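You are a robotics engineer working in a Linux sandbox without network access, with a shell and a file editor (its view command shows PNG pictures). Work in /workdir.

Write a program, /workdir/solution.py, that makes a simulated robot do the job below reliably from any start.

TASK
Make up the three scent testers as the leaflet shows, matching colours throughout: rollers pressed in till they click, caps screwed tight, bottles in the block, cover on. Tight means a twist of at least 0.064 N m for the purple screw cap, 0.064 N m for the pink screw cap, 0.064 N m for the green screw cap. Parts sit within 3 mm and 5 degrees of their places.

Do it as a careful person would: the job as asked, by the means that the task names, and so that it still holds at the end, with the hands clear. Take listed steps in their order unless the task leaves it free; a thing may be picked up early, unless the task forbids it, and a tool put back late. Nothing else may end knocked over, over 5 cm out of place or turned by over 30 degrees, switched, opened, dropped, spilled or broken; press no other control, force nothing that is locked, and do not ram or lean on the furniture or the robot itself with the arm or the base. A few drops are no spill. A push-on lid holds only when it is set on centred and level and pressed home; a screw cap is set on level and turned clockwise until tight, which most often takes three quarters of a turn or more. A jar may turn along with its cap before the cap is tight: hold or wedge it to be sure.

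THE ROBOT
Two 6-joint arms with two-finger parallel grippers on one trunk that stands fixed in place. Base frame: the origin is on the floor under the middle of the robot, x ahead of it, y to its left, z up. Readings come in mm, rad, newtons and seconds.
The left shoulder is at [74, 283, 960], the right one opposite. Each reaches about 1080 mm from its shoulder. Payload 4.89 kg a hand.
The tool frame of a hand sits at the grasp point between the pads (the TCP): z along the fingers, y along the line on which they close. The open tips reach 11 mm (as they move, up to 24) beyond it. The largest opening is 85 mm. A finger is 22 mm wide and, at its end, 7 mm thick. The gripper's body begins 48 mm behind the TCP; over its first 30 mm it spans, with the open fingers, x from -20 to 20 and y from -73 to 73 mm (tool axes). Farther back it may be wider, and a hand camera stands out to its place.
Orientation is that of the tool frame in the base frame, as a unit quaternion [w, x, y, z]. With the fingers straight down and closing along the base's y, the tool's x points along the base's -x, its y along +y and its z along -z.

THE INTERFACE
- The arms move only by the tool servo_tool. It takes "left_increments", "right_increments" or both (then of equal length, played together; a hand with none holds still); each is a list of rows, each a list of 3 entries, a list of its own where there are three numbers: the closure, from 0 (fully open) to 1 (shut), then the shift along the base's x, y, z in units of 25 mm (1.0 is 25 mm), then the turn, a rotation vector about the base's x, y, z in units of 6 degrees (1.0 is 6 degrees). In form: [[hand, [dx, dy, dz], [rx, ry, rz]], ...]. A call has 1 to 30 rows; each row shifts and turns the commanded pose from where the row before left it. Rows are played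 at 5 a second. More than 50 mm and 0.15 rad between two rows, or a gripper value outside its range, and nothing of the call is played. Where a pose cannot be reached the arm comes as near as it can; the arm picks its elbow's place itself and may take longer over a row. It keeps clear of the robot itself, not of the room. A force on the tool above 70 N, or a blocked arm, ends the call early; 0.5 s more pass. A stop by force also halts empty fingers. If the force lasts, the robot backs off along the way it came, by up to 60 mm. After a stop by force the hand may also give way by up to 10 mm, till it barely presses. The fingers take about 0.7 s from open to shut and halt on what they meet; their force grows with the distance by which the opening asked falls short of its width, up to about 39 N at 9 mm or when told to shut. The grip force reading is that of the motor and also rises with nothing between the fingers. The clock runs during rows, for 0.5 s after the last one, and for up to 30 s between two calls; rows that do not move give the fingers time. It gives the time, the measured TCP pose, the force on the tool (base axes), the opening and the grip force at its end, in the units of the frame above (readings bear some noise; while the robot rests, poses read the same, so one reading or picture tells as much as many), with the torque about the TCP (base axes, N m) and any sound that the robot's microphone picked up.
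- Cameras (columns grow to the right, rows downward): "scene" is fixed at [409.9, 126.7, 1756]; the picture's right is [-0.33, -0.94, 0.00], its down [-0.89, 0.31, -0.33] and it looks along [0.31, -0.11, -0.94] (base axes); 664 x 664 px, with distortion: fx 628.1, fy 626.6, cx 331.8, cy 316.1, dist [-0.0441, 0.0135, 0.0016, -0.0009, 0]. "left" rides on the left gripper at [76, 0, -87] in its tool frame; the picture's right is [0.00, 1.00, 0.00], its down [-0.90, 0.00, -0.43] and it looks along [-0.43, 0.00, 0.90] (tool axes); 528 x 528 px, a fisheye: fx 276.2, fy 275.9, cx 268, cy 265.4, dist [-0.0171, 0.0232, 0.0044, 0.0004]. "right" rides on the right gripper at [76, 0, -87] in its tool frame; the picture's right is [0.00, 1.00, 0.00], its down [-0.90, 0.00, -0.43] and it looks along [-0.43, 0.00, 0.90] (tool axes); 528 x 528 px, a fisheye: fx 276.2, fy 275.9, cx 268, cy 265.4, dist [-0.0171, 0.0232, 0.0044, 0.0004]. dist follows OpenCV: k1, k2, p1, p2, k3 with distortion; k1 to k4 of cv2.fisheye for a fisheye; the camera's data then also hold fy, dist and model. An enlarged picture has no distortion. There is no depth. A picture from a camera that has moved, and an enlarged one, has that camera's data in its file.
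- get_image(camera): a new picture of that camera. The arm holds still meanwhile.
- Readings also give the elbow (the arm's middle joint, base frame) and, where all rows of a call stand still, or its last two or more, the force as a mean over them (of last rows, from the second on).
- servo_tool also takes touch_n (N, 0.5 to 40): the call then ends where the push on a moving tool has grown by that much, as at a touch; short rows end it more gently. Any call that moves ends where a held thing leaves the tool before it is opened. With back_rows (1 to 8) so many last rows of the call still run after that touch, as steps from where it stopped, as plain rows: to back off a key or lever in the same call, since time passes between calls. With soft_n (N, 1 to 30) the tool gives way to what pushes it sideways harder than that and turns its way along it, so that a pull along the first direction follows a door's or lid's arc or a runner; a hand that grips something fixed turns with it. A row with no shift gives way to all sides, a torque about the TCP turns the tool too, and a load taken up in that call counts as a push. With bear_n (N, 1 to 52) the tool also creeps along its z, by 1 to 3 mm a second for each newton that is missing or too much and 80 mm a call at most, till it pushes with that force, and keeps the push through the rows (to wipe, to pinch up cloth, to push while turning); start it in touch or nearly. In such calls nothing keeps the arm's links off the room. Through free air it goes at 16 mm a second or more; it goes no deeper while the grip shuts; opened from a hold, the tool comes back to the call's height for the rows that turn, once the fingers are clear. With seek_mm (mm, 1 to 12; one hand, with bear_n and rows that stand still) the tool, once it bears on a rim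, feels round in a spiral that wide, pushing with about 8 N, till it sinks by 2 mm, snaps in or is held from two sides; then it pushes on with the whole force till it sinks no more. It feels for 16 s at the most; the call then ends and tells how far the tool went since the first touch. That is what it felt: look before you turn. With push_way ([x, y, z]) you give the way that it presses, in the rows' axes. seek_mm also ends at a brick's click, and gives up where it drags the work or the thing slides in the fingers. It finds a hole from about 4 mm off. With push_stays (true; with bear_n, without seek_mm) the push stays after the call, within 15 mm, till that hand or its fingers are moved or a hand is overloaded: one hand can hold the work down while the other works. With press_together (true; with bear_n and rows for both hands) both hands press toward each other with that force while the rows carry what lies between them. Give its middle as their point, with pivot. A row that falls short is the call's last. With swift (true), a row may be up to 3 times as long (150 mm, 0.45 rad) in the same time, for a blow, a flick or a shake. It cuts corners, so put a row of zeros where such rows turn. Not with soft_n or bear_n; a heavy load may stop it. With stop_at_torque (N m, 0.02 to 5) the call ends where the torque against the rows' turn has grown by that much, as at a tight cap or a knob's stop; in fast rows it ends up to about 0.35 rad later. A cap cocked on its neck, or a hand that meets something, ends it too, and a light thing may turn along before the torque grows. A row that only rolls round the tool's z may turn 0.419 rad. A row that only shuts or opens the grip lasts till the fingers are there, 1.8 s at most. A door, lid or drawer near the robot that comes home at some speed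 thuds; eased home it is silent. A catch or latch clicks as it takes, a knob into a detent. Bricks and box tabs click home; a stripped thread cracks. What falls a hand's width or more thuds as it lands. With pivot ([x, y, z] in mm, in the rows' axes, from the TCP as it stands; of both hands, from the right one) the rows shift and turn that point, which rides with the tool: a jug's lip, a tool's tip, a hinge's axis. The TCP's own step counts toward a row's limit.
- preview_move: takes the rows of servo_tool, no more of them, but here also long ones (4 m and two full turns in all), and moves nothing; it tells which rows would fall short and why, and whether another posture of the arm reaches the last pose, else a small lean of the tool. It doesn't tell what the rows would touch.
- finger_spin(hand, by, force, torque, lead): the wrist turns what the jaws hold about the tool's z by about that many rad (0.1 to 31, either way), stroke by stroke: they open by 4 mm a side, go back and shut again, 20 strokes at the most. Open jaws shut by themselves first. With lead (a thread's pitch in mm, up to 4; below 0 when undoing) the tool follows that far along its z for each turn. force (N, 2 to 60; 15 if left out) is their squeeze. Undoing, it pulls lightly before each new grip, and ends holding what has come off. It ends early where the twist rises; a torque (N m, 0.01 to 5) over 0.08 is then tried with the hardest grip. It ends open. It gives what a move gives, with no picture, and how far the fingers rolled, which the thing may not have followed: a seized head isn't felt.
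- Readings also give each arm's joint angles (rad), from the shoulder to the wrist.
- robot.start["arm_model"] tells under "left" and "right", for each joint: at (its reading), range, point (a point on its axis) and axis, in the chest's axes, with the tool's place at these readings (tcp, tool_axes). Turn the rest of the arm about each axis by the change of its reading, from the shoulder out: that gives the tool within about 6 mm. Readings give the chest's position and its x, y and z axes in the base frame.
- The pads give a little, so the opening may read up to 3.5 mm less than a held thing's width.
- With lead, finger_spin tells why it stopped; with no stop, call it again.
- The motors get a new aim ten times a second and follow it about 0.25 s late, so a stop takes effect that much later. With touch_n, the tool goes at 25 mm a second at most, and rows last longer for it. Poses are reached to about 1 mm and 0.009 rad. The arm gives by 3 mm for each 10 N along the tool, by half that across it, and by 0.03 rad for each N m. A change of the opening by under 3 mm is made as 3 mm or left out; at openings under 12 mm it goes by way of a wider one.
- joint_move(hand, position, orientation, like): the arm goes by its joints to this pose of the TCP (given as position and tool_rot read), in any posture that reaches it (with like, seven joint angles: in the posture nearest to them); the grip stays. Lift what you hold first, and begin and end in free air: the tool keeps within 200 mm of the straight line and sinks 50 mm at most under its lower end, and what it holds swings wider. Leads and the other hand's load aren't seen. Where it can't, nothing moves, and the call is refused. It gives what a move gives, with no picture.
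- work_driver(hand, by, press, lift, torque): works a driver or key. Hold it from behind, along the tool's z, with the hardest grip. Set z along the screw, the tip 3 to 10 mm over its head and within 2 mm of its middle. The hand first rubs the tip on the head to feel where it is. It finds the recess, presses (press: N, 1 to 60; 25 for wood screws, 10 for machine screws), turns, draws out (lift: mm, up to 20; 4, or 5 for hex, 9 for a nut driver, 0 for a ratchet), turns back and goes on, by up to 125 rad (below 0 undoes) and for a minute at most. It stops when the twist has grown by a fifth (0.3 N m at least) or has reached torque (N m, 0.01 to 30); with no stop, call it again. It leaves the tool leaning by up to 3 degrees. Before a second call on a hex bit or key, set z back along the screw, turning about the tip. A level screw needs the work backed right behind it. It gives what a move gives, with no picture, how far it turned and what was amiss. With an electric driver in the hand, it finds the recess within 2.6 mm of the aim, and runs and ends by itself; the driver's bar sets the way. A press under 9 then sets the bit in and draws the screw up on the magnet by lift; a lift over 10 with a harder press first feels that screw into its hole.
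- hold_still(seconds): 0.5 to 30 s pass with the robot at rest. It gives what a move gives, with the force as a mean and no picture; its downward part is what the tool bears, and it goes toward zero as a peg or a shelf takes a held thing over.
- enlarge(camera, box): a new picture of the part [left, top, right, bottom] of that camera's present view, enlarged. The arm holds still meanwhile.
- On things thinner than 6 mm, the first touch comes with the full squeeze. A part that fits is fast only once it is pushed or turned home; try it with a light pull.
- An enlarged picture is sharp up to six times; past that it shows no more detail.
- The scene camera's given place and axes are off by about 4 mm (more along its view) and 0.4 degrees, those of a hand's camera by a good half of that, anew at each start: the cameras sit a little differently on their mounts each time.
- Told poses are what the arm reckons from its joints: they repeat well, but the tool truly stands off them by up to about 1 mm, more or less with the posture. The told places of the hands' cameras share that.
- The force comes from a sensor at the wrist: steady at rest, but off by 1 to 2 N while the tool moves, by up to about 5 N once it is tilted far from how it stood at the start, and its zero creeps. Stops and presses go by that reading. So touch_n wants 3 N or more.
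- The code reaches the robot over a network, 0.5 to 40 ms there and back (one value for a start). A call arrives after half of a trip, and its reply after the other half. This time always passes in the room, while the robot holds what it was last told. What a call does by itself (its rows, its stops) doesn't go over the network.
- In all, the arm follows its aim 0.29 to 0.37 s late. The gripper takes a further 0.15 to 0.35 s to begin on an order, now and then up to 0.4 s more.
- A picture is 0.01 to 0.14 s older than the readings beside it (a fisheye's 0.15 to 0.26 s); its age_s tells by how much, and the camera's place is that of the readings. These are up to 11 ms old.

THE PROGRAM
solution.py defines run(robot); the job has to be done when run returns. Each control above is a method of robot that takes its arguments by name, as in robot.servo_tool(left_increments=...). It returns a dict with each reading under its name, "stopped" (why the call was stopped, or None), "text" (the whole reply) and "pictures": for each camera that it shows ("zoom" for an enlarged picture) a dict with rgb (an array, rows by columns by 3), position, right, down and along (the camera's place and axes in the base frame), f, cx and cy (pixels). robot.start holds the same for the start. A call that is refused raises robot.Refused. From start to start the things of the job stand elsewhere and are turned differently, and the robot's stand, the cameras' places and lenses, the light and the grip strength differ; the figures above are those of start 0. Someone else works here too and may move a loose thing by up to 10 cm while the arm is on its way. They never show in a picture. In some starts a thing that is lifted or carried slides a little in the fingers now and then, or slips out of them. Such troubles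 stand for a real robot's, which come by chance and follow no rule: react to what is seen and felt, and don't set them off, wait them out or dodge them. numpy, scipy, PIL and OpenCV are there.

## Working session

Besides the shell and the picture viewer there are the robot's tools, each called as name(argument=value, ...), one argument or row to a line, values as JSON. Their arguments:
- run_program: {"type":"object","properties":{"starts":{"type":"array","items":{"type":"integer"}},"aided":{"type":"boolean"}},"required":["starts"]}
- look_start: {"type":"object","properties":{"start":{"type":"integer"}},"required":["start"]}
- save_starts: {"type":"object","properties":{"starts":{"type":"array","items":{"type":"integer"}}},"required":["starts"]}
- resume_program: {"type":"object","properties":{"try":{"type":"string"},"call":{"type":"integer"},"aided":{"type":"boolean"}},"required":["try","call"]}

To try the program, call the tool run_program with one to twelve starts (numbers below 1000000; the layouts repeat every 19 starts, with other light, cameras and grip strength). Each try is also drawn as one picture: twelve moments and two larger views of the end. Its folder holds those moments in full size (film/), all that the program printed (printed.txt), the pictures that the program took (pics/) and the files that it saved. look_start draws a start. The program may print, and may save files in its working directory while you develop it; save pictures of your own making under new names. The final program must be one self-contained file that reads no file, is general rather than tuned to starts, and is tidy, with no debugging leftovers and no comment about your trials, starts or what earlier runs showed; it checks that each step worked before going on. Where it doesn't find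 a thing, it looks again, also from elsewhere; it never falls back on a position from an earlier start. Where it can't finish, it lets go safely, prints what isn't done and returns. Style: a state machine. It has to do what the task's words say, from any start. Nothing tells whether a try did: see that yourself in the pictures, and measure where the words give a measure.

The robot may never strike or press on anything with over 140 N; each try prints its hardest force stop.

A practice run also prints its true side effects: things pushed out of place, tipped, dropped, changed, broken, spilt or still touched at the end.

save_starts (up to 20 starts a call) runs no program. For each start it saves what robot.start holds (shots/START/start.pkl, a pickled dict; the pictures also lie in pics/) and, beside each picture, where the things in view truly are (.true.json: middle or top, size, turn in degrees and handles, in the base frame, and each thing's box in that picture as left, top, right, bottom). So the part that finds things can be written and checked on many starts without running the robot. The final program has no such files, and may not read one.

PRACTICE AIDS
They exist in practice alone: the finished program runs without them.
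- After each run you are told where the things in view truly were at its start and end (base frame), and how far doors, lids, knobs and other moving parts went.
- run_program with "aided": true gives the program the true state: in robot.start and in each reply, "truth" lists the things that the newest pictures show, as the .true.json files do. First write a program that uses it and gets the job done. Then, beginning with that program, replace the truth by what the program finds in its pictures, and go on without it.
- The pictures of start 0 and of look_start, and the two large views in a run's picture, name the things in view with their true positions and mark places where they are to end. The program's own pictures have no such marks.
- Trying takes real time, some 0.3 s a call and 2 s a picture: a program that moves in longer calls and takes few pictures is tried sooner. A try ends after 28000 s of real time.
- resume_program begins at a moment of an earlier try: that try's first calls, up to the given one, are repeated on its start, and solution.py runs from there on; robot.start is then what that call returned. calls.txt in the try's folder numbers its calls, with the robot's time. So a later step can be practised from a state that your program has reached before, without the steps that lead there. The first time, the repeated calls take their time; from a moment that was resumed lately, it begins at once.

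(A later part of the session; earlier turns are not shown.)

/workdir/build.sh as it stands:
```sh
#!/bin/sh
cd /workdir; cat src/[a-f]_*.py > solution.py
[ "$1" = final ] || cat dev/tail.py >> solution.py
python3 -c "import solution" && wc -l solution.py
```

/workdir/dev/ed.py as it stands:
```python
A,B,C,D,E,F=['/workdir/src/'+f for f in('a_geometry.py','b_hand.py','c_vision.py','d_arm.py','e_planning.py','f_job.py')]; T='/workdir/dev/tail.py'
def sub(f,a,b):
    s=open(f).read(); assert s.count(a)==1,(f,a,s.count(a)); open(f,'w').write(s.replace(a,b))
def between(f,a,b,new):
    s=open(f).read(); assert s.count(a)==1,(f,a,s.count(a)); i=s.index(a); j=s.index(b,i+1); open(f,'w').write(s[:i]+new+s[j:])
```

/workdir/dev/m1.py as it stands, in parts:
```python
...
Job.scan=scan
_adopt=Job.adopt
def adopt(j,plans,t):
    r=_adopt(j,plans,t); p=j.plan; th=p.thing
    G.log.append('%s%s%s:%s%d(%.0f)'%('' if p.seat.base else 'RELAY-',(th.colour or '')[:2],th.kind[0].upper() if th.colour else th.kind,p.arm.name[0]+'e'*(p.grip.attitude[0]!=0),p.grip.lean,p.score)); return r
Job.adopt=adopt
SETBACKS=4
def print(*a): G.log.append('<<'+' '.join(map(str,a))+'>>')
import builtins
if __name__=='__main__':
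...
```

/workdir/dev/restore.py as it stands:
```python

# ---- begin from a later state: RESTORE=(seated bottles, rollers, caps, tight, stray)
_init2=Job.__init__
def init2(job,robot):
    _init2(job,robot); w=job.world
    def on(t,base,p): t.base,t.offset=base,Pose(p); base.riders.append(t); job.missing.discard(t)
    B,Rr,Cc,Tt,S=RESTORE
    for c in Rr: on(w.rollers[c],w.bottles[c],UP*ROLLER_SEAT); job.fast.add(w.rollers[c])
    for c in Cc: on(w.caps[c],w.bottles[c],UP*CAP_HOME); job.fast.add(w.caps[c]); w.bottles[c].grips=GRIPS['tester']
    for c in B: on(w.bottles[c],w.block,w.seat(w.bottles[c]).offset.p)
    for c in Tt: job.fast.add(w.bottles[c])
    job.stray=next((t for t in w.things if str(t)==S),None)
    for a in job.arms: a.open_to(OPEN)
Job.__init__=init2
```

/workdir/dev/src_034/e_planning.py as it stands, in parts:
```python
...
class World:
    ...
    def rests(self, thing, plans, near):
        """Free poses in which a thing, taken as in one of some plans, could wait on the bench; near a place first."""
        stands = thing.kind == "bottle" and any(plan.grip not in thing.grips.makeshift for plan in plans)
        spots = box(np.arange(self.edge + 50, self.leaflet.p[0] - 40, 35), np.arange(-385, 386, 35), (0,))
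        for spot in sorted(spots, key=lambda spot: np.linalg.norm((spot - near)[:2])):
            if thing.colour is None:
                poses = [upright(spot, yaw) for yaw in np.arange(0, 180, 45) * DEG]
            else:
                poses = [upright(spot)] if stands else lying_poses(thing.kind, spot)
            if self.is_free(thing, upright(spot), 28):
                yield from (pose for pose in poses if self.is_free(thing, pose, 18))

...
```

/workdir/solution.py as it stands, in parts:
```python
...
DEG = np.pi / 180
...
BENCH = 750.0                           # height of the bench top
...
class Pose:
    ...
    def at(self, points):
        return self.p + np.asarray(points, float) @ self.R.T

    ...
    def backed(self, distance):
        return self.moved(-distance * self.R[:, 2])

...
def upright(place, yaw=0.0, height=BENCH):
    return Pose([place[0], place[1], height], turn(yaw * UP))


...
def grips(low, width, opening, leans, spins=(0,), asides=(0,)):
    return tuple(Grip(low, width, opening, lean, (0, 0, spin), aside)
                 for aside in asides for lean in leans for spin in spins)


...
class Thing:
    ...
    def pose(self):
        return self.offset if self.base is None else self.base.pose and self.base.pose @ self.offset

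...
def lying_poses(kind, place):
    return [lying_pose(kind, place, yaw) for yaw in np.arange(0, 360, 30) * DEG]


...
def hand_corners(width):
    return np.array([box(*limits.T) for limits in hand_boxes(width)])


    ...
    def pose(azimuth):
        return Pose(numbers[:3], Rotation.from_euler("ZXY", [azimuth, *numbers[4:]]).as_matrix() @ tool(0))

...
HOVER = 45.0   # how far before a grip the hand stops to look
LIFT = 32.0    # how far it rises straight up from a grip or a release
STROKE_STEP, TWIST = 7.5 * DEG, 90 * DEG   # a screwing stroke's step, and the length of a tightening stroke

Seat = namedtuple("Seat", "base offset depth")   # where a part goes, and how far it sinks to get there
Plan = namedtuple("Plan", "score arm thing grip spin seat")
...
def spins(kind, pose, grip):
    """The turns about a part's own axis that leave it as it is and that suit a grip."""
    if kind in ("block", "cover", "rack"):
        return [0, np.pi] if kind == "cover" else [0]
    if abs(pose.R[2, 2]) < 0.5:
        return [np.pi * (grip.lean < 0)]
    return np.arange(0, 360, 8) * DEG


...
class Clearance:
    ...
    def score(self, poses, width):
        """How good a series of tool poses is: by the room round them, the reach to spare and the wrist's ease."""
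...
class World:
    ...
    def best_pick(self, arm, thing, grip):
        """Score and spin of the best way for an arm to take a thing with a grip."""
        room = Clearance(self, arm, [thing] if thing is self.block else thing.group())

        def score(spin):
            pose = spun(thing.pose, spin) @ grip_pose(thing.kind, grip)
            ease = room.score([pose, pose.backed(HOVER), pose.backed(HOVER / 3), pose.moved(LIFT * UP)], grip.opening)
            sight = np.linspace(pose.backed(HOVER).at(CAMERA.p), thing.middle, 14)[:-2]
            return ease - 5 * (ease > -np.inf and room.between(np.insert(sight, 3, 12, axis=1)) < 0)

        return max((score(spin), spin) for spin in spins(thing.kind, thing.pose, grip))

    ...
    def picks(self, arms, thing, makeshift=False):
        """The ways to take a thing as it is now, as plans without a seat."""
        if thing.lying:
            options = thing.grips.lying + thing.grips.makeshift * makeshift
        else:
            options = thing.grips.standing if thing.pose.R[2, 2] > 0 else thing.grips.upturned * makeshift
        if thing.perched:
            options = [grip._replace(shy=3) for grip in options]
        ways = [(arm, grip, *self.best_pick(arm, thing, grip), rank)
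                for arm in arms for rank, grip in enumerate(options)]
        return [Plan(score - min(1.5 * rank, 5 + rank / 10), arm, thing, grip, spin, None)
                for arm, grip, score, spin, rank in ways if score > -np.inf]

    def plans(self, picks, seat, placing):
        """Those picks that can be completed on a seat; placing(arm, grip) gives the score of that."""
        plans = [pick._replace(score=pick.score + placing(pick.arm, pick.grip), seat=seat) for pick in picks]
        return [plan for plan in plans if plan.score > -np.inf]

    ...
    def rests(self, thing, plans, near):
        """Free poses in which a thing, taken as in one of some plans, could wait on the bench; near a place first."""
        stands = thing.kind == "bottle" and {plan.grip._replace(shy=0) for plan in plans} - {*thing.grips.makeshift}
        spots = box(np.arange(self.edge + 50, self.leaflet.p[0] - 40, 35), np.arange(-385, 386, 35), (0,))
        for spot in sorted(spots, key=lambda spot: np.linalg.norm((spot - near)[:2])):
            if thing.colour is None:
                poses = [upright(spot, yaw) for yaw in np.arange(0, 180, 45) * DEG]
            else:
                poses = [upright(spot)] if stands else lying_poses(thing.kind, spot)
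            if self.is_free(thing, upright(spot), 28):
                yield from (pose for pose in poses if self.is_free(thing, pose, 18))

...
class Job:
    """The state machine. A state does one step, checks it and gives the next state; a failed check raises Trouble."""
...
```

```bash
cd /workdir && cat > /tmp/e2.py <<'E'
exec(open('/workdir/dev/ed.py').read())
sub(E,'''        if thing.perched:
            options = [grip._replace(shy=3) for grip in options]
''','''        if thing.perched:
            slanting = [thing.grips.standing[0]._replace(lean=lean) for lean in (0, 20, -20, 40, -40)]
            options = [grip._replace(shy=3) for grip in itertools.chain(slanting, *thing.grips[1:])]
''')
sub(E,'''        stands = thing.kind == "bottle" and {plan.grip._replace(shy=0) for plan in plans} - {*thing.grips.makeshift}''','''        stands = thing.kind == "bottle" and any(plan.grip not in thing.grips.makeshift for plan in plans)''')
sub(E,'''            else:
                poses = [upright(spot)] if stands else lying_poses(thing.kind, spot)''','''            elif plans[0].grip.shy:
                poses = [upright(spot), *lying_poses(thing.kind, spot)]
            else:
                poses = [upright(spot)] if stands else lying_poses(thing.kind, spot)''')
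sub(E,'''            ease = room.score([pose, pose.backed(HOVER), pose.backed(HOVER / 3)''','''            if grip.shy and pose.at(hand_corners(int(grip.width)))[..., 2].min() < BENCH + 1:
                return -np.inf
            ease = room.score([pose, pose.backed(HOVER), pose.backed(HOVER / 3)''')
sub(E,'''        return max((score(spin), spin) for spin in spins(thing.kind, thing.pose, grip))''','''        return max((score(spin), spin) for spin in (ALL_ROUND if grip.shy else spins(thing.kind, thing.pose, grip)))''')
sub(E,'''    return np.arange(0, 360, 8) * DEG
''','''    return ALL_ROUND
''')
sub(E,'''Seat = namedtuple(''','''ALL_ROUND = np.arange(0, 360, 8) * DEG

Seat = namedtuple(''')
sub(E,'''tightening stroke

ALL''','''tightening stroke
ALL''')
s=open('/workdir/dev/inject3.py').read()
s+='''
_adopt=Job.adopt
def adopt(job,plans,t):
    COUNT['noway']=0 if plans else COUNT['noway']+1
    if COUNT['noway']>1: job.setbacks=999
    return _adopt(job,plans,t)
Job.adopt=adopt
'''
open('/workdir/dev/inject3.py','w').write(s)
E
python3 /tmp/e2.py && ./build.sh && (echo "RESTORE=(('pink','green'),COLOURS,('purple',),(),'purple bottle'); SEED=1; TIMES={'tester':4,'cap':3}"; cat dev/restore.py dev/inject3.py) >> solution.py && python3 -c "import solution"; awk 'length>120' src/*.py
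```

```text
1905 solution.py
```

resume_program(
  try="034_start107",
  call=407,
  aided=true,
)

```text
start 107: the program ran to its end; ended at 10754 s after 5069 calls; force stops 0; side effects: ts green on the floor; ts green roller on the floor; ts green cap on the floor; picture: runs/038_start107/film.png
truly, at the start (base frame, mm): tester block middle [753.0, -33.0, 765.0], turned 176.0 degrees; purple tester bottle middle [671.0, 51.0, 779.0], turned 15.0 degrees; pink tester bottle middle [794.0, 127.0, 779.0], turned -86.0 degrees; green tester bottle middle [683.0, 173.0, 779.0], turned -164.0 degrees; clear cover middle [726.0, 258.0, 789.0], turned -22.0 degrees; purple roller middle [794.0, -314.0, 757.0], turned -10.0 degrees; purple screw cap middle [669.0, -237.0, 761.0], turned -177.0 degrees; pink roller middle [835.0, -226.0, 757.0], turned -122.0 degrees; pink screw cap middle [649.0, -128.0, 761.0], turned -104.0 degrees; green roller middle [647.0, -12.0, 757.0], turned -118.0 degrees; green screw cap middle [740.0, 67.0, 761.0], turned -91.0 degrees; roller rack middle [800.0, -190.0, 756.0], turned -90.0 degrees
truly, at the end (base frame, mm): tester block middle [751.0, -33.0, 765.0], turned 176.0 degrees; purple tester bottle middle [793.0, -35.0, 787.0], turned -78.0 degrees; pink tester bottle middle [751.0, -33.0, 787.0], turned 107.0 degrees; green tester bottle middle [463.0, 106.0, 13.0], turned -62.0 degrees; clear cover middle [726.0, 258.0, 789.0], turned -22.0 degrees; purple screw cap middle [793.0, -35.0, 820.0], turned 15.0 degrees; pink roller middle [751.0, -33.0, 820.0], turned 118.0 degrees; pink screw cap middle [751.0, -33.0, 820.0], turned -128.0 degrees; green roller middle [492.0, 122.0, 13.0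], turned 118.0 degrees; green screw cap middle [492.0, 122.0, 13.0], turned 118.0 degrees
ottle tester [-39.5  -0.3  39.7]
Trouble: injected drop
INJECT purple bottle tester [-32.7   9.1  34.4]
Trouble: injected drop
INJECT pink cap cap [-54.2 159.7  24. ]
Trouble: injected drop
INJECT pink cap cap [-30.8 184.6  22.8]
Trouble: the pink cap slipped out of the fingers
Trouble: the pink cap keeps lying otherwise than thought
INJECT pink cap cap [67.3 25.9 45.6]
Trouble: injected drop
Trouble: the pink cap is not where it was
INJECT pink bottle tester [13.6 11.8 36.2]
Trouble: injected drop
INJECT pink bottle tester [-2.1 -1.4 41.2]
Trouble: injected drop
INJECT pink bottle tester [-2.6 -3.1 44.9]
Trouble: injected drop
INJECT pink bottle tester [ 3.1  8.4 46.8]
Trouble: injected drop
INJECT green cap cap [66.5  7.  49.4]
Trouble: injected drop
INJECT green cap cap [-26.4  97.9  23.6]
Trouble: injected drop
INJECT green cap cap [-24.9 120.4  29.2]
Trouble: injected drop
Trouble: the green cap keeps lying otherwise than thought
INJECT green bottle tester [41.7  6.  36.3]
Trouble: injected drop
INJECT green bottle tester [33.2 -2.1 34.9]
Trouble: injected drop
INJECT green bottle tester [38.6 -2.  47.3]
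Trouble: injected drop
Trouble: not found: green bottle
Trouble: not found: green bottle
Trouble: not found: green bottle
Trouble: not found: green bottle
Trouble: not found: green bottle
Trouble: not found: green bottle
Trouble: not found: green bottle
Trouble: not found: green bottle
Trouble: not found: green bottle
Trouble: not found: green bottle
Trouble: not found: green bottle
Trouble: not found: green bottle
Trouble: not found: green bottle
Trouble: not found: green bottle
Trouble: not found: green bottle
Trouble: not found: green bottle
Trouble: not found: green bottle
Trouble: not found: green bottle
Trouble: not found: green bottle
Trouble: not found: green bottle
Trouble: not found: green bottle
Trouble: not found: green bottle
Trouble: not found: green bottle
Trouble: not found: green bottle
Trouble: not found: green bottle
Trouble: not found: green bottle
Trouble: not found: green bottle
Trouble: not found: green bottle
Trouble: not found: green bottle
Trouble: not found: green bottle
Trouble: not found: green bottle
Trouble: not found: green bottle
Trouble: not found: green bottle
Trouble: not found: green bottle
Trouble: not found: green bottle
Trouble: not found: green bottle
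Trouble: not found: green bottle
Trouble: not found: green bottle
Trouble: not found: green bottle
Trouble: not found: green bottle
Not done: cover, green bottle
```

```bash
cd /workdir && cat > dev/lg.sh <<'E'
#!/bin/sh
grep -E "PINPOINT|INJECT|Trouble|Error|FETCH|Not done|made up|thud" runs/$1*/log.txt | grep -v "injected drop" | sed 's/ bottle/B/; s/perched/p/' | cut -c1-170
E
chmod +x dev/lg.sh; dev/lg.sh 038
```

```text
 717 #53   PINPOINT purpleB False p True [668.6 108.4 766.2] tilt 48 yaw -80 truth ([675.0, 110.0, 763.0], 90, 61.0) [-9.0, -9.0, 0.6] 1s
 744 #64   PINPOINT purpleB False p True [ 659.8 -299.4  891.3] tilt 140 yaw 0 truth ([675.0, 110.0, 763.0], 90, 61.0) [-9.0, -9.0, -9.0] 0s
 770 #75   PINPOINT purpleB False p True [626.3 141.2 845.2] tilt 104 yaw -150 truth ([675.0, 110.0, 763.0], 90, 61.0) [-9.0, -9.0, -9.0] 0s
 807 #100 FETCH purpleB left 62  24 
 832 #112 INJECT purpleB tester [-30.7   6.4  36. ]
 888 #144   PINPOINT purpleB True p True [783.4 -40.3 809.2] tilt 1 yaw -120 truth ([783.0, -40.0, 809.0], 0, -108.0) [0.76, 0.78, 0.82] 1s
 888 #144 FETCH purpleB right 0  52 to rest [642.  35. 750.]
 917 #161 FETCH purpleB right 0  26 
 969 #194 INJECT purpleB tester [-58.4  -7.5  38.4]
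1025 #226   PINPOINT purpleB True p True [810.6 -30.3 809.4] tilt 1 yaw 18 truth ([811.0, -30.0, 809.0], 0, -88.0) [0.65, 0.79, 0.82] 1s
1025 #226 FETCH purpleB right 0  52 to rest [642.  35. 750.]
1054 #243 FETCH purpleB left 0  26 
1077 #255 INJECT purpleB tester [-39.5  -0.3  39.7]
1125 #284   PINPOINT purpleB True p True [807.7 -40.9 800. ] tilt 41 yaw -20 truth ([808.0, -41.0, 799.0], 41, -92.0) [0.66, 0.8, 0.79] 1s
1125 #284 FETCH purpleB right -40  47 to rest [642.  35. 750.]
1153 #301 FETCH purpleB right 0  26 
1168 #312 INJECT purpleB tester [-32.7   9.1  34.4]
1220 #342   PINPOINT purpleB True p True [785.3 -42.4 809.6] tilt 1 yaw -133 truth ([785.0, -43.0, 809.0], 0, -84.0) [0.65, 0.76, 0.77] 1s
1220 #342 FETCH purpleB left 0  52 to rest [642.  35. 750.]
1255 #360 FETCH purpleB left 0  26 
1281 #380 FETCH pink cap right 48  20 
1293 #384 FETCH pink cap left 60  18 
1318 #396 INJECT pink cap cap [-54.2 159.7  24. ]
1378 #427   PINPOINT pink cap True p True [ 795.  -197.2  779.2] tilt 1 yaw 115 truth ([795.0, -197.0, 778.0], 0, -180.0) [0.55, 0.63, 0.75] 0s
1388 #431 FETCH pink cap right 0  51 to rest [642.   0. 750.]
1418 #449 FETCH pink cap right 0  26 
1422 #452 FETCH pink cap left 140  46 to rest [655.4  42.8 761.5]
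1434 #456 FETCH pink cap right 0  26 
1455 #468 INJECT pink cap cap [-30.8 184.6  22.8]
1457 #469 Trouble: the pink cap slipped out of the fingers
1495 #492   PINPOINT pink cap True p False [ 758.6 -351.2  761.1] tilt 89 yaw 37 truth ([760.0, -351.0, 762.0], 90, 128.0) [0.86, 0.9, 0.83] 0s
1495 #492 FETCH pink cap right 48  20 
1500 #495 Trouble: the pink cap keeps lying otherwise than thought
1540 #519   PINPOINT pink cap True p False [ 758.6 -351.   760.6] tilt 91 yaw 38 truth ([760.0, -351.0, 762.0], 90, 128.0) [0.85, 0.91, 0.85] 0s
1547 #523 FETCH pink cap right 60  19 
1557 #527 FETCH pink cap right 60  17 
1586 #540 INJECT pink cap cap [67.3 25.9 45.6]
1652 #575   PINPOINT pink cap True p False [647.6 -80.4 765.7] tilt 179 yaw 18 truth ([647.0, -81.0, 765.0], 180, 104.0) [0.86, 0.92, 0.78] 0s
1662 #579 FETCH pink cap left 140  46 to rest [655.4  42.8 761.5]
1670 #582 Trouble: the pink cap is not where it was
1715 #606   PINPOINT pink cap True p False [ 660.3 -146.9  766.1] tilt 178 yaw -115 truth ([660.0, -147.0, 765.0], 180, 126.0) [0.86, 0.89, 0.86] 0s
1715 #606 FETCH pink cap left 128  45 to rest [655.4  42.8 761.5]
1751 #625 FETCH pink cap left 48  20 
1844 #669 FETCH pinkB right 0  26 
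1905 #702 INJECT pinkB tester [13.6 11.8 36.2]
1961 #738   PINPOINT pinkB True p True [739.2 -43.9 809.5] tilt 1 yaw 150 truth ([739.0, -43.0, 809.0], 0, 119.0) [0.84, 0.9, 0.84] 1s
1961 #738 FETCH pinkB right 0  52 to rest [642.  35. 750.]
1990 #755 FETCH pinkB left 0  26 
2012 #767 INJECT pinkB tester [-2.1 -1.4 41.2]
2064 #800   PINPOINT pinkB True p True [745.6 -37.9 802.7] tilt 23 yaw -145 truth ([745.0, -38.0, 801.0], 23, 121.0) [-0.11, 0.82, 0.72] 1s
2074 #804 FETCH pinkB right 0  52 to rest [642.  35. 750.]
2105 #822 FETCH pinkB right 0  26 
2118 #833 INJECT pinkB tester [-2.6 -3.1 44.9]
2171 #864   PINPOINT pinkB True p False [ 793.5 -115.3  762.4] tilt 90 yaw 180 truth ([793.0, -115.0, 762.0], 90, -90.0) [0.94, 0.82, 0.7] 1s
2171 #864 FETCH pinkB right 50  16 
2196 #876 INJECT pinkB tester [ 3.1  8.4 46.8]
2251 #906   PINPOINT pinkB True p True [746.6 -42.8 809.9] tilt 1 yaw 161 truth ([746.0, -42.0, 809.0], 0, 107.0) [0.46, 0.81, 0.89] 1s
2251 #906 FETCH pinkB right 0  52 to rest [642.  35. 750.]
2280 #924 FETCH pinkB left 0  26 
2314 #945 FETCH green cap left 90 endwise 42 to rest [655.4   7.8 761.5]
2338 #963 FETCH green cap right 72  24 
2349 #967 FETCH green cap left 90  44 to rest [657.5  -0.  761.5]
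2382 #987 FETCH green cap right 72  24 
2409 #1000 INJECT green cap cap [66.5  7.  49.4]
2472 #1033   PINPOINT green cap True p True [684.9 -35.7 794.9] tilt 3 yaw 176 truth ([684.0, -36.0, 795.0], 0, -39.0) [0.83, 0.77, 0.82] 0s
2479 #1035 FETCH green cap right 0  50 to rest [642.  35. 750.]
2509 #1054 FETCH green cap right 0  26 
2513 #1057 FETCH green cap left 140  50 to rest [655.4  42.8 761.5]
2525 #1061 FETCH green cap right 0  26 
2546 #1073 INJECT green cap cap [-26.4  97.9  23.6]
2604 #1101   PINPOINT green cap True p True [ 772.  -133.4  777.7] tilt 4 yaw 90 truth ([772.0, -133.0, 778.0], 0, -25.0) [0.75, 0.77, 0.69] 0s
2604 #1101 FETCH green cap right 0  51 to rest [712.  35. 750.]
2634 #1118 FETCH green cap left 0  26 
2656 #1130 INJECT green cap cap [-24.9 120.4  29.2]
2712 #1160   PINPOINT green cap True p True [ 768.6 -155.4  777.6] tilt 176 yaw -30 truth ([768.0, -155.0, 778.0], 0, 63.0) [0.82, 0.78, 0.73] 0s
2722 #1163 FETCH green cap left 130  44 to rest [655.4  42.8 761.5]
2753 #1181 FETCH green cap left 72  23 
2757 #1184 Trouble: the green cap keeps lying otherwise than thought
2801 #1207   PINPOINT green cap True p False [641.4  36.3 762.6] tilt 80 yaw 28 truth ([641.0, 36.0, 762.0], 90, 120.0) [0.88, 0.79, 0.76] 0s
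2808 #1209 FETCH green cap right 60  23 
2818 #1213 FETCH green cap left 60  20 
2906 #1255 FETCH greenB right 0  26 
2972 #1291 INJECT greenB tester [41.7  6.  36.3]
3020 #1318   PINPOINT greenB True p True [713.9  13.  783.3] tilt 119 yaw 96 truth ([714.0, 13.0, 783.0], 118, -38.0) [0.87, 0.6, 0.77] 1s
3020 #1318 FETCH greenB left -62  45 to rest [642.  35. 750.]
3056 #1336 FETCH greenB left 0  26 
3071 #1347 INJECT greenB tester [33.2 -2.1 34.9]
3123 #1379   PINPOINT greenB True p True [718.8 -28.3 809.6] tilt 0 yaw -30 truth ([719.0, -28.0, 809.0], 0, -72.0) [0.72, 0.83, 0.8] 1s
3130 #1381 FETCH greenB right 0  52 to rest [642.  35. 750.]
3160 #1399 FETCH greenB right 0  26 
3173 #1410 INJECT greenB tester [38.6 -2.  47.3]
3178 #1414    !! ['heard: thud'] [711.4, -28.7, 887.4] [0.1, 1.3, 0.6]
3228 #1439   PINPOINT greenB False p True [840.1  85.6 874.8] tilt 161 yaw -52 truth ([463.0, 106.0, 13.0], 90, -62.0) [-9.0, -9.0, -9.0] 1s
3256 #1450   PINPOINT greenB False p True [949.5 -77.  758.1] tilt 63 yaw -163 truth ([463.0, 106.0, 13.0], 90, -62.0) [0.85, -9.0, -9.0] 1s
3282 #1461   PINPOINT greenB False p True [631.6 138.8 852.6] tilt 90 yaw -151 truth ([463.0, 106.0, 13.0], 90, -62.0) [-9.0, -9.0, -9.0] 1s
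3373 #1508 Trouble: not found: greenB
3418 #1531   PINPOINT greenB False p True [ 628.1 -143.8  881.6] tilt 140 yaw 0 truth ([463.0, 106.0, 13.0], 90, -62.0) [-9.0, -9.0, -9.0] 0s
3446 #1542   PINPOINT greenB False p True [890.5 -73.3 826.5] tilt 151 yaw -83 truth ([463.0, 106.0, 13.0], 90, -62.0) [0.26, -9.0, -9.0] 1s
3472 #1553   PINPOINT greenB False p True [631.8 142.5 853.8] tilt 90 yaw -150 truth ([463.0, 106.0, 13.0], 90, -62.0) [-9.0, -9.0, -9.0] 1s
3564 #1600 Trouble: not found: greenB
3608 #1622   PINPOINT greenB False p True [763.7 -36.2 795.4] tilt 49 yaw -6 truth ([463.0, 106.0, 13.0], 90, -62.0) [-1.0, -1.0, -1.0] 1s
3636 #1633   PINPOINT greenB False p True [949.5 -76.8 760.5] tilt 66 yaw -162 truth ([463.0, 106.0, 13.0], 90, -62.0) [0.63, -9.0, -9.0] 1s
3662 #1644   PINPOINT greenB False p True [628.5 138.5 845. ] tilt 104 yaw -150 truth ([463.0, 106.0, 13.0], 90, -62.0) [-9.0, -9.0, -9.0] 1s
3753 #1691 Trouble: not found: greenB
3798 #1714   PINPOINT greenB False p True [783.1 -45.  790.1] tilt 120 yaw 101 truth ([463.0, 106.0, 13.0], 90, -62.0) [-1.0, -1.0, -1.0] 1s
3826 #1725   PINPOINT greenB False p True [952.2 -76.3 758.6] tilt 65 yaw -163 truth ([463.0, 106.0, 13.0], 90, -62.0) [0.7, -9.0, -9.0] 1s
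3852 #1736   PINPOINT greenB False p True [640.9 152.4 857.8] tilt 90 yaw -153 truth ([463.0, 106.0, 13.0], 90, -62.0) [-9.0, -9.0, -9.0] 1s
3943 #1783 Trouble: not found: greenB
3989 #1805   PINPOINT greenB False p True [840.3 102.7 862. ] tilt 129 yaw -43 truth ([463.0, 106.0, 13.0], 90, -62.0) [-9.0, -9.0, -9.0] 1s
4017 #1816   PINPOINT greenB False p True [966.1 -71.6 747.9] tilt 64 yaw -163 truth ([463.0, 106.0, 13.0], 90, -62.0) [0.89, -9.0, -9.0] 1s
4043 #1827   PINPOINT greenB False p True [643.7 154.7 860. ] tilt 90 yaw -154 truth ([463.0, 106.0, 13.0], 90, -62.0) [-9.0, -9.0, -9.0] 1s
4134 #1874 Trouble: not found: greenB
4179 #1897   PINPOINT greenB False p True [840.3  86.2 874.8] tilt 161 yaw -52 truth ([463.0, 106.0, 13.0], 90, -62.0) [-9.0, -9.0, -9.0] 1s
4207 #1908   PINPOINT greenB False p True [958.6 -73.8 751.7] tilt 63 yaw -162 truth ([463.0, 106.0, 13.0], 90, -62.0) [0.9, -9.0, -9.0] 1s
4230 #1918   PINPOINT greenB False p True [629.3 145.9 859.9] tilt 114 yaw -107 truth ([463.0, 106.0, 13.0], 90, -62.0) [-9.0, -9.0, -9.0] 0s
4318 #1965 Trouble: not found: greenB
4363 #1987   PINPOINT greenB False p True [840.1 102.  862. ] tilt 129 yaw -43 truth ([463.0, 106.0, 13.0], 90, -62.0) [-9.0, -9.0, -9.0] 1s
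4391 #1998   PINPOINT greenB False p True [887.7 -76.9 830. ] tilt 154 yaw -80 truth ([463.0, 106.0, 13.0], 90, -62.0) [0.21, -9.0, -9.0] 1s
4417 #2009   PINPOINT greenB False p True [631.8 142.1 846.5] tilt 104 yaw -150 truth ([463.0, 106.0, 13.0], 90, -62.0) [-9.0, -9.0, -9.0] 0s
4508 #2056 Trouble: not found: greenB
4553 #2078   PINPOINT greenB False p True [ 629.9 -143.9  883.3] tilt 140 yaw 0 truth ([463.0, 106.0, 13.0], 90, -62.0) [-9.0, -9.0, -9.0] 0s
4581 #2089   PINPOINT greenB False p True [956.8 -74.5 752.9] tilt 62 yaw -163 truth ([463.0, 106.0, 13.0], 90, -62.0) [0.93, -9.0, -9.0] 1s
4607 #2100   PINPOINT greenB False p True [631.1 143.6 852.8] tilt 90 yaw -157 truth ([463.0, 106.0, 13.0], 90, -62.0) [-9.0, -9.0, -9.0] 1s
4699 #2147 Trouble: not found: greenB
4744 #2169   PINPOINT greenB False p True [840.1 102.  862. ] tilt 129 yaw -43 truth ([463.0, 106.0, 13.0], 90, -62.0) [-9.0, -9.0, -9.0] 1s
4772 #2180   PINPOINT greenB False p True [885.5 -76.4 830.2] tilt 150 yaw -81 truth ([463.0, 106.0, 13.0], 90, -62.0) [0.26, -9.0, -9.0] 1s
4798 #2191   PINPOINT greenB False p True [631.7 141.9 853. ] tilt 91 yaw -150 truth ([463.0, 106.0, 13.0], 90, -62.0) [-9.0, -9.0, -9.0] 0s
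4889 #2238 Trouble: not found: greenB
4934 #2260   PINPOINT greenB False p True [ 630.1 -143.9  883.3] tilt 140 yaw 0 truth ([463.0, 106.0, 13.0], 90, -62.0) [-9.0, -9.0, -9.0] 0s
4962 #2271   PINPOINT greenB False p True [917.3 -83.8 765.1] tilt 52 yaw -157 truth ([463.0, 106.0, 13.0], 90, -62.0) [0.39, -9.0, -9.0] 1s
4988 #2282   PINPOINT greenB False p True [644.9 152.9 858.5] tilt 91 yaw -154 truth ([463.0, 106.0, 13.0], 90, -62.0) [-9.0, -9.0, -9.0] 1s
5079 #2329 Trouble: not found: greenB
5124 #2351   PINPOINT greenB False p True [840.3  98.4 861.6] tilt 129 yaw -43 truth ([463.0, 106.0, 13.0], 90, -62.0) [-9.0, -9.0, -9.0] 1s
5152 #2362   PINPOINT greenB False p True [958.1 -74.2 754.3] tilt 65 yaw -163 truth ([463.0, 106.0, 13.0], 90, -62.0) [0.74, -9.0, -9.0] 1s
5175 #2372   PINPOINT greenB False p True [626.8 141.9 858.6] tilt 114 yaw -107 truth ([463.0, 106.0, 13.0], 90, -62.0) [-9.0, -9.0, -9.0] 0s
5264 #2419 Trouble: not found: greenB
5309 #2441   PINPOINT greenB False p True [838.7  85.8 874.8] tilt 161 yaw -52 truth ([463.0, 106.0, 13.0], 90, -62.0) [-9.0, -9.0, -9.0] 1s
5337 #2452   PINPOINT greenB False p True [961.  -73.7 748.3] tilt 60 yaw -163 truth ([463.0, 106.0, 13.0], 90, -62.0) [0.98, -9.0, -9.0] 1s
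5363 #2463   PINPOINT greenB False p True [638.4 148.7 857. ] tilt 90 yaw -154 truth ([463.0, 106.0, 13.0], 90, -62.0) [-9.0, -9.0, -9.0] 1s
5454 #2510 Trouble: not found: greenB
5499 #2532   PINPOINT greenB False p True [783.  -44.6 791.7] tilt 118 yaw 103 truth ([463.0, 106.0, 13.0], 90, -62.0) [-1.0, -1.0, -1.0] 1s
5527 #2543   PINPOINT greenB False p True [957.9 -73.9 752.1] tilt 63 yaw -163 truth ([463.0, 106.0, 13.0], 90, -62.0) [0.9, -9.0, -9.0] 1s
5550 #2553   PINPOINT greenB False p True [627.9 142.5 858.6] tilt 114 yaw -107 truth ([463.0, 106.0, 13.0], 90, -62.0) [-9.0, -9.0, -9.0] 1s
5639 #2600 Trouble: not found: greenB
5685 #2622   PINPOINT greenB False p True [840.2 100.6 859.7] tilt 129 yaw -43 truth ([463.0, 106.0, 13.0], 90, -62.0) [-9.0, -9.0, -9.0] 1s
5713 #2633   PINPOINT greenB False p True [951.7 -76.  755.7] tilt 62 yaw -162 truth ([463.0, 106.0, 13.0], 90, -62.0) [0.91, -9.0, -9.0] 1s
5739 #2644   PINPOINT greenB False p True [641.  149.5 857. ] tilt 90 yaw -150 truth ([463.0, 106.0, 13.0], 90, -62.0) [-9.0, -9.0, -9.0] 1s
5831 #2691 Trouble: not found: greenB
5876 #2714   PINPOINT greenB False p True [783.5 -44.7 790. ] tilt 122 yaw 101 truth ([463.0, 106.0, 13.0], 90, -62.0) [-1.0, -1.0, -1.0] 1s
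5904 #2725   PINPOINT greenB False p True [888.9 -78.3 828.6] tilt 157 yaw -63 truth ([463.0, 106.0, 13.0], 90, -62.0) [0.28, -9.0, -9.0] 1s
5930 #2736   PINPOINT greenB False p True [631.6 135.9 853.4] tilt 90 yaw -154 truth ([463.0, 106.0, 13.0], 90, -62.0) [-9.0, -9.0, -9.0] 1s
6021 #2783 Trouble: not found: greenB
6066 #2805   PINPOINT greenB False p True [ 630.2 -144.4  883.3] tilt 140 yaw 0 truth ([463.0, 106.0, 13.0], 90, -62.0) [-9.0, -9.0, -9.0] 0s
6094 #2816   PINPOINT greenB False p True [953.7 -75.3 755. ] tilt 62 yaw -163 truth ([463.0, 106.0, 13.0], 90, -62.0) [0.88, -9.0, -9.0] 1s
6117 #2826   PINPOINT greenB False p True [629.4 146.6 857.2] tilt 114 yaw -107 truth ([463.0, 106.0, 13.0], 90, -62.0) [-9.0, -9.0, -9.0] 0s
6205 #2873 Trouble: not found: greenB
6250 #2895   PINPOINT greenB False p True [840.2 102.7 862. ] tilt 129 yaw -43 truth ([463.0, 106.0, 13.0], 90, -62.0) [-9.0, -9.0, -9.0] 1s
6278 #2906   PINPOINT greenB False p True [959.5 -73.5 751.4] tilt 63 yaw -163 truth ([463.0, 106.0, 13.0], 90, -62.0) [0.92, -9.0, -9.0] 1s
6304 #2917   PINPOINT greenB False p True [637.9 147.2 857. ] tilt 90 yaw -150 truth ([463.0, 106.0, 13.0], 90, -62.0) [-9.0, -9.0, -9.0] 1s
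6396 #2964 Trouble: not found: greenB
6442 #2987   PINPOINT greenB False p True [841.6 100.9 864.3] tilt 129 yaw -43 truth ([463.0, 106.0, 13.0], 90, -62.0) [-9.0, -9.0, -9.0] 1s
6470 #2998   PINPOINT greenB False p True [886.4 -77.4 831.3] tilt 151 yaw -90 truth ([463.0, 106.0, 13.0], 90, -62.0) [0.24, -9.0, -9.0] 1s
6496 #3009   PINPOINT greenB False p True [630.9 145.1 853. ] tilt 90 yaw -157 truth ([463.0, 106.0, 13.0], 90, -62.0) [-9.0, -9.0, -9.0] 1s
6586 #3056 Trouble: not found: greenB
6631 #3079   PINPOINT greenB False p True [ 619.1 -160.3  765.1] tilt 115 yaw 30 truth ([463.0, 106.0, 13.0], 90, -62.0) [-9.0, -9.0, -9.0] 0s
6659 #3090   PINPOINT greenB False p True [882.8 -80.2 832.4] tilt 157 yaw -67 truth ([463.0, 106.0, 13.0], 90, -62.0) [0.27, -9.0, -9.0] 1s
6682 #3100   PINPOINT greenB False p True [628.6 144.9 859.9] tilt 114 yaw -107 truth ([463.0, 106.0, 13.0], 90, -62.0) [-9.0, -9.0, -9.0] 0s
6770 #3147 Trouble: not found: greenB
6815 #3169   PINPOINT greenB False p True [843.2 102.6 857.8] tilt 120 yaw -50 truth ([463.0, 106.0, 13.0], 90, -62.0) [-9.0, -9.0, -9.0] 1s
6843 #3180   PINPOINT greenB False p True [887.7 -75.1 827.5] tilt 151 yaw -74 truth ([463.0, 106.0, 13.0], 90, -62.0) [0.26, -9.0, -9.0] 1s
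6866 #3190   PINPOINT greenB False p True [632.1 148.7 859.7] tilt 113 yaw -95 truth ([463.0, 106.0, 13.0], 90, -62.0) [-9.0, -9.0, -9.0] 0s
6955 #3237 Trouble: not found: greenB
7000 #3259   PINPOINT greenB False p True [840.4  86.  874.8] tilt 161 yaw -52 truth ([463.0, 106.0, 13.0], 90, -62.0) [-9.0, -9.0, -9.0] 1s
7028 #3270   PINPOINT greenB False p True [884.3 -78.  830. ] tilt 155 yaw -69 truth ([463.0, 106.0, 13.0], 90, -62.0) [0.25, -9.0, -9.0] 1s
7054 #3281   PINPOINT greenB False p True [636.1 145.8 856. ] tilt 90 yaw -157 truth ([463.0, 106.0, 13.0], 90, -62.0) [-9.0, -9.0, -9.0] 1s
7145 #3328 Trouble: not found: greenB
7190 #3351   PINPOINT greenB False p True [788.5 -46.6 785.2] tilt 128 yaw 93 truth ([463.0, 106.0, 13.0], 90, -62.0) [-1.0, -1.0, -1.0] 1s
7219 #3362   PINPOINT greenB False p True [938.4 -80.8 766.1] tilt 63 yaw -163 truth ([463.0, 106.0, 13.0], 90, -62.0) [0.68, -9.0, -9.0] 1s
7245 #3373   PINPOINT greenB False p True [629.6 139.8 845.3] tilt 102 yaw -150 truth ([463.0, 106.0, 13.0], 90, -62.0) [-9.0, -9.0, -9.0] 1s
7336 #3420 Trouble: not found: greenB
7381 #3442   PINPOINT greenB False p True [782.5 -44.  790.9] tilt 118 yaw 101 truth ([463.0, 106.0, 13.0], 90, -62.0) [-1.0, -1.0, -1.0] 1s
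7409 #3453   PINPOINT greenB False p True [962.5 -72.8 750.2] tilt 63 yaw -163 truth ([463.0, 106.0, 13.0], 90, -62.0) [0.9, -9.0, -9.0] 1s
7435 #3464   PINPOINT greenB False p True [632.3 144.8 847.9] tilt 104 yaw -150 truth ([463.0, 106.0, 13.0], 90, -62.0) [-9.0, -9.0, -9.0] 1s
7528 #3511 Trouble: not found: greenB
7572 #3534   PINPOINT greenB False p True [782.5 -44.7 791. ] tilt 120 yaw 101 truth ([463.0, 106.0, 13.0], 90, -62.0) [-1.0, -1.0, -1.0] 1s
7600 #3545   PINPOINT greenB False p True [920.8 -82.9 763.3] tilt 51 yaw -158 truth ([463.0, 106.0, 13.0], 90, -62.0) [0.42, -9.0, -9.0] 1s
7626 #3556   PINPOINT greenB False p True [633.4 144.4 847.2] tilt 104 yaw -150 truth ([463.0, 106.0, 13.0], 90, -62.0) [-9.0, -9.0, -9.0] 1s
7717 #3603 Trouble: not found: greenB
7763 #3626   PINPOINT greenB False p True [840.  101.9 862. ] tilt 129 yaw -43 truth ([463.0, 106.0, 13.0], 90, -62.0) [-9.0, -9.0, -9.0] 1s
7791 #3637   PINPOINT greenB False p True [962.7 -72.8 751. ] tilt 64 yaw -163 truth ([463.0, 106.0, 13.0], 90, -62.0) [0.87, -9.0, -9.0] 1s
7816 #3648   PINPOINT greenB False p True [625.4 137.1 843.6] tilt 104 yaw -150 truth ([463.0, 106.0, 13.0], 90, -62.0) [-9.0, -9.0, -9.0] 1s
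7907 #3695 Trouble: not found: greenB
7953 #3717   PINPOINT greenB False p True [840.3 102.3 862. ] tilt 129 yaw -43 truth ([463.0, 106.0, 13.0], 90, -62.0) [-9.0, -9.0, -9.0] 1s
7981 #3728   PINPOINT greenB False p True [890.7 -77.2 827.4] tilt 155 yaw -74 truth ([463.0, 106.0, 13.0], 90, -62.0) [0.28, -9.0, -9.0] 1s
8007 #3739   PINPOINT greenB False p True [630.8 136.1 853. ] tilt 90 yaw -150 truth ([463.0, 106.0, 13.0], 90, -62.0) [-9.0, -9.0, -9.0] 1s
8098 #3786 Trouble: not found: greenB
8143 #3809   PINPOINT greenB False p True [782.4 -44.  792.6] tilt 117 yaw 101 truth ([463.0, 106.0, 13.0], 90, -62.0) [-1.0, -1.0, -1.0] 1s
8172 #3820   PINPOINT greenB False p True [955.6 -74.5 754.1] tilt 62 yaw -162 truth ([463.0, 106.0, 13.0], 90, -62.0) [0.91, -9.0, -9.0] 1s
8198 #3831   PINPOINT greenB False p True [629.8 137.8 845.3] tilt 104 yaw -150 truth ([463.0, 106.0, 13.0], 90, -62.0) [-9.0, -9.0, -9.0] 1s
8289 #3878 Trouble: not found: greenB
8334 #3900   PINPOINT greenB False p True [782.3 -44.2 790.1] tilt 121 yaw 101 truth ([463.0, 106.0, 13.0], 90, -62.0) [-1.0, -1.0, -1.0] 1s
8362 #3911   PINPOINT greenB False p True [962.1 -72.6 751.2] tilt 64 yaw -163 truth ([463.0, 106.0, 13.0], 90, -62.0) [0.87, -9.0, -9.0] 1s
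8388 #3922   PINPOINT greenB False p True [637.5 149.8 857.2] tilt 89 yaw -159 truth ([463.0, 106.0, 13.0], 90, -62.0) [-9.0, -9.0, -9.0] 1s
8479 #3969 Trouble: not found: greenB
8524 #3991   PINPOINT greenB False p True [ 620.5 -162.8  765.1] tilt 115 yaw 30 truth ([463.0, 106.0, 13.0], 90, -62.0) [-9.0, -9.0, -9.0] 0s
8551 #4002   PINPOINT greenB False p True [885.9 -75.5 828.9] tilt 151 yaw -78 truth ([463.0, 106.0, 13.0], 90, -62.0) [0.23, -9.0, -9.0] 1s
8578 #4013   PINPOINT greenB False p True [635.  144.9 848.2] tilt 105 yaw -150 truth ([463.0, 106.0, 13.0], 90, -62.0) [-9.0, -9.0, -9.0] 1s
8669 #4060 Trouble: not found: greenB
8715 #4083   PINPOINT greenB False p True [840.2 101.9 862. ] tilt 129 yaw -43 truth ([463.0, 106.0, 13.0], 90, -62.0) [-9.0, -9.0, -9.0] 1s
8743 #4094   PINPOINT greenB False p True [925.  -84.9 776.7] tilt 66 yaw -162 truth ([463.0, 106.0, 13.0], 90, -62.0) [0.38, -9.0, -9.0] 1s
8765 #4104   PINPOINT greenB False p True [630.4 150.6 859.7] tilt 113 yaw -95 truth ([463.0, 106.0, 13.0], 90, -62.0) [-9.0, -9.0, -9.0] 0s
8854 #4151 Trouble: not found: greenB
8898 #4173   PINPOINT greenB False p True [840.2  86.3 874.8] tilt 161 yaw -52 truth ([463.0, 106.0, 13.0], 90, -62.0) [-9.0, -9.0, -9.0] 1s
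8926 #4184   PINPOINT greenB False p True [881.3 -79.5 831.6] tilt 154 yaw -60 truth ([463.0, 106.0, 13.0], 90, -62.0) [0.28, -9.0, -9.0] 1s
8952 #4195   PINPOINT greenB False p True [632.1 144.  853. ] tilt 90 yaw -156 truth ([463.0, 106.0, 13.0], 90, -62.0) [-9.0, -9.0, -9.0] 1s
9043 #4242 Trouble: not found: greenB
9088 #4265   PINPOINT greenB False p True [840.4 102.3 862. ] tilt 129 yaw -43 truth ([463.0, 106.0, 13.0], 90, -62.0) [-9.0, -9.0, -9.0] 1s
9116 #4276   PINPOINT greenB False p True [956.4 -74.3 753.9] tilt 63 yaw -162 truth ([463.0, 106.0, 13.0], 90, -62.0) [0.85, -9.0, -9.0] 1s
9142 #4287   PINPOINT greenB False p True [629.2 137.3 850.5] tilt 92 yaw -149 truth ([463.0, 106.0, 13.0], 90, -62.0) [-9.0, -9.0, -9.0] 0s
9234 #4334 Trouble: not found: greenB
9279 #4356   PINPOINT greenB False p True [ 630.2 -143.9  883.3] tilt 140 yaw 0 truth ([463.0, 106.0, 13.0], 90, -62.0) [-9.0, -9.0, -9.0] 0s
9307 #4367   PINPOINT greenB False p True [955.  -75.3 754.4] tilt 62 yaw -163 truth ([463.0, 106.0, 13.0], 90, -62.0) [0.91, -9.0, -9.0] 1s
9333 #4378   PINPOINT greenB False p True [627.9 139.  845.1] tilt 104 yaw -150 truth ([463.0, 106.0, 13.0], 90, -62.0) [-9.0, -9.0, -9.0] 1s
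9424 #4425 Trouble: not found: greenB
9469 #4447   PINPOINT greenB False p True [ 628.1 -144.2  881.6] tilt 140 yaw 0 truth ([463.0, 106.0, 13.0], 90, -62.0) [-9.0, -9.0, -9.0] 0s
9496 #4458   PINPOINT greenB False p True [956.3 -74.3 753.2] tilt 63 yaw -162 truth ([463.0, 106.0, 13.0], 90, -62.0) [0.9, -9.0, -9.0] 1s
9523 #4469   PINPOINT greenB False p True [631.5 142.6 853. ] tilt 90 yaw -151 truth ([463.0, 106.0, 13.0], 90, -62.0) [-9.0, -9.0, -9.0] 1s
9614 #4516 Trouble: not found: greenB
9659 #4538   PINPOINT greenB False p True [ 628.2 -143.7  881.6] tilt 140 yaw 0 truth ([463.0, 106.0, 13.0], 90, -62.0) [-9.0, -9.0, -9.0] 1s
9687 #4549   PINPOINT greenB False p True [947.8 -77.4 757.5] tilt 62 yaw -162 truth ([463.0, 106.0, 13.0], 90, -62.0) [0.86, -9.0, -9.0] 1s
9709 #4559   PINPOINT greenB False p True [631.8 148.9 859.7] tilt 113 yaw -95 truth ([463.0, 106.0, 13.0], 90, -62.0) [-9.0, -9.0, -9.0] 0s
9799 #4606 Trouble: not found: greenB
9844 #4629   PINPOINT greenB False p True [840.3 100.6 859.7] tilt 120 yaw -50 truth ([463.0, 106.0, 13.0], 90, -62.0) [-9.0, -9.0, -9.0] 1s
9872 #4640   PINPOINT greenB False p True [956.6 -74.5 753.2] tilt 63 yaw -163 truth ([463.0, 106.0, 13.0], 90, -62.0) [0.89, -9.0, -9.0] 1s
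9898 #4651   PINPOINT greenB False p True [631.3 136.8 853.2] tilt 90 yaw -157 truth ([463.0, 106.0, 13.0], 90, -62.0) [-9.0, -9.0, -9.0] 1s
9989 #4698 Trouble: not found: greenB
10033 #4721   PINPOINT greenB False p True [787.6 -46.2 785.5] tilt 128 yaw 90 truth ([463.0, 106.0, 13.0], 90, -62.0) [-1.0, -1.0, -1.0] 1s
10062 #4732   PINPOINT greenB False p True [965.4 -72.  748.6] tilt 63 yaw -163 truth ([463.0, 106.0, 13.0], 90, -62.0) [0.91, -9.0, -9.0] 1s
10088 #4743   PINPOINT greenB False p True [642.7 146.1 857. ] tilt 90 yaw -150 truth ([463.0, 106.0, 13.0], 90, -62.0) [-9.0, -9.0, -9.0] 1s
10179 #4790 Trouble: not found: greenB
10224 #4813   PINPOINT greenB False p True [ 628.  -143.7  881.6] tilt 140 yaw 0 truth ([463.0, 106.0, 13.0], 90, -62.0) [-9.0, -9.0, -9.0] 1s
10252 #4824   PINPOINT greenB False p True [892.2 -78.6 829.9] tilt 156 yaw -94 truth ([463.0, 106.0, 13.0], 90, -62.0) [0.24, -9.0, -9.0] 1s
10278 #4835   PINPOINT greenB False p True [633.1 141.9 853.4] tilt 90 yaw -150 truth ([463.0, 106.0, 13.0], 90, -62.0) [-9.0, -9.0, -9.0] 1s
10370 #4882 Trouble: not found: greenB
10416 #4906   PINPOINT greenB False p True [ 629.9 -143.9  883.3] tilt 140 yaw 0 truth ([463.0, 106.0, 13.0], 90, -62.0) [-9.0, -9.0, -9.0] 1s
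10444 #4917   PINPOINT greenB False p True [940.7 -76.5 748.3] tilt 47 yaw -158 truth ([463.0, 106.0, 13.0], 90, -62.0) [0.51, -9.0, -9.0] 1s
10470 #4928   PINPOINT greenB False p True [623.3 141.2 850.4] tilt 90 yaw -157 truth ([463.0, 106.0, 13.0], 90, -62.0) [-9.0, -9.0, -9.0] 1s
10561 #4975 Trouble: not found: greenB
10606 #4999   PINPOINT greenB False p True [840.5 102.  862. ] tilt 129 yaw -43 truth ([463.0, 106.0, 13.0], 90, -62.0) [-9.0, -9.0, -9.0] 1s
10634 #5010   PINPOINT greenB False p True [942.4 -78.6 760.1] tilt 61 yaw -161 truth ([463.0, 106.0, 13.0], 90, -62.0) [0.81, -9.0, -9.0] 1s
10661 #5021   PINPOINT greenB False p True [636.6 133.7 854.4] tilt 90 yaw -144 truth ([463.0, 106.0, 13.0], 90, -62.0) [-9.0, -9.0, -9.0] 1s
10752 #5068 Trouble: not found: greenB
10754 #5069 Not done: cover, greenB
```

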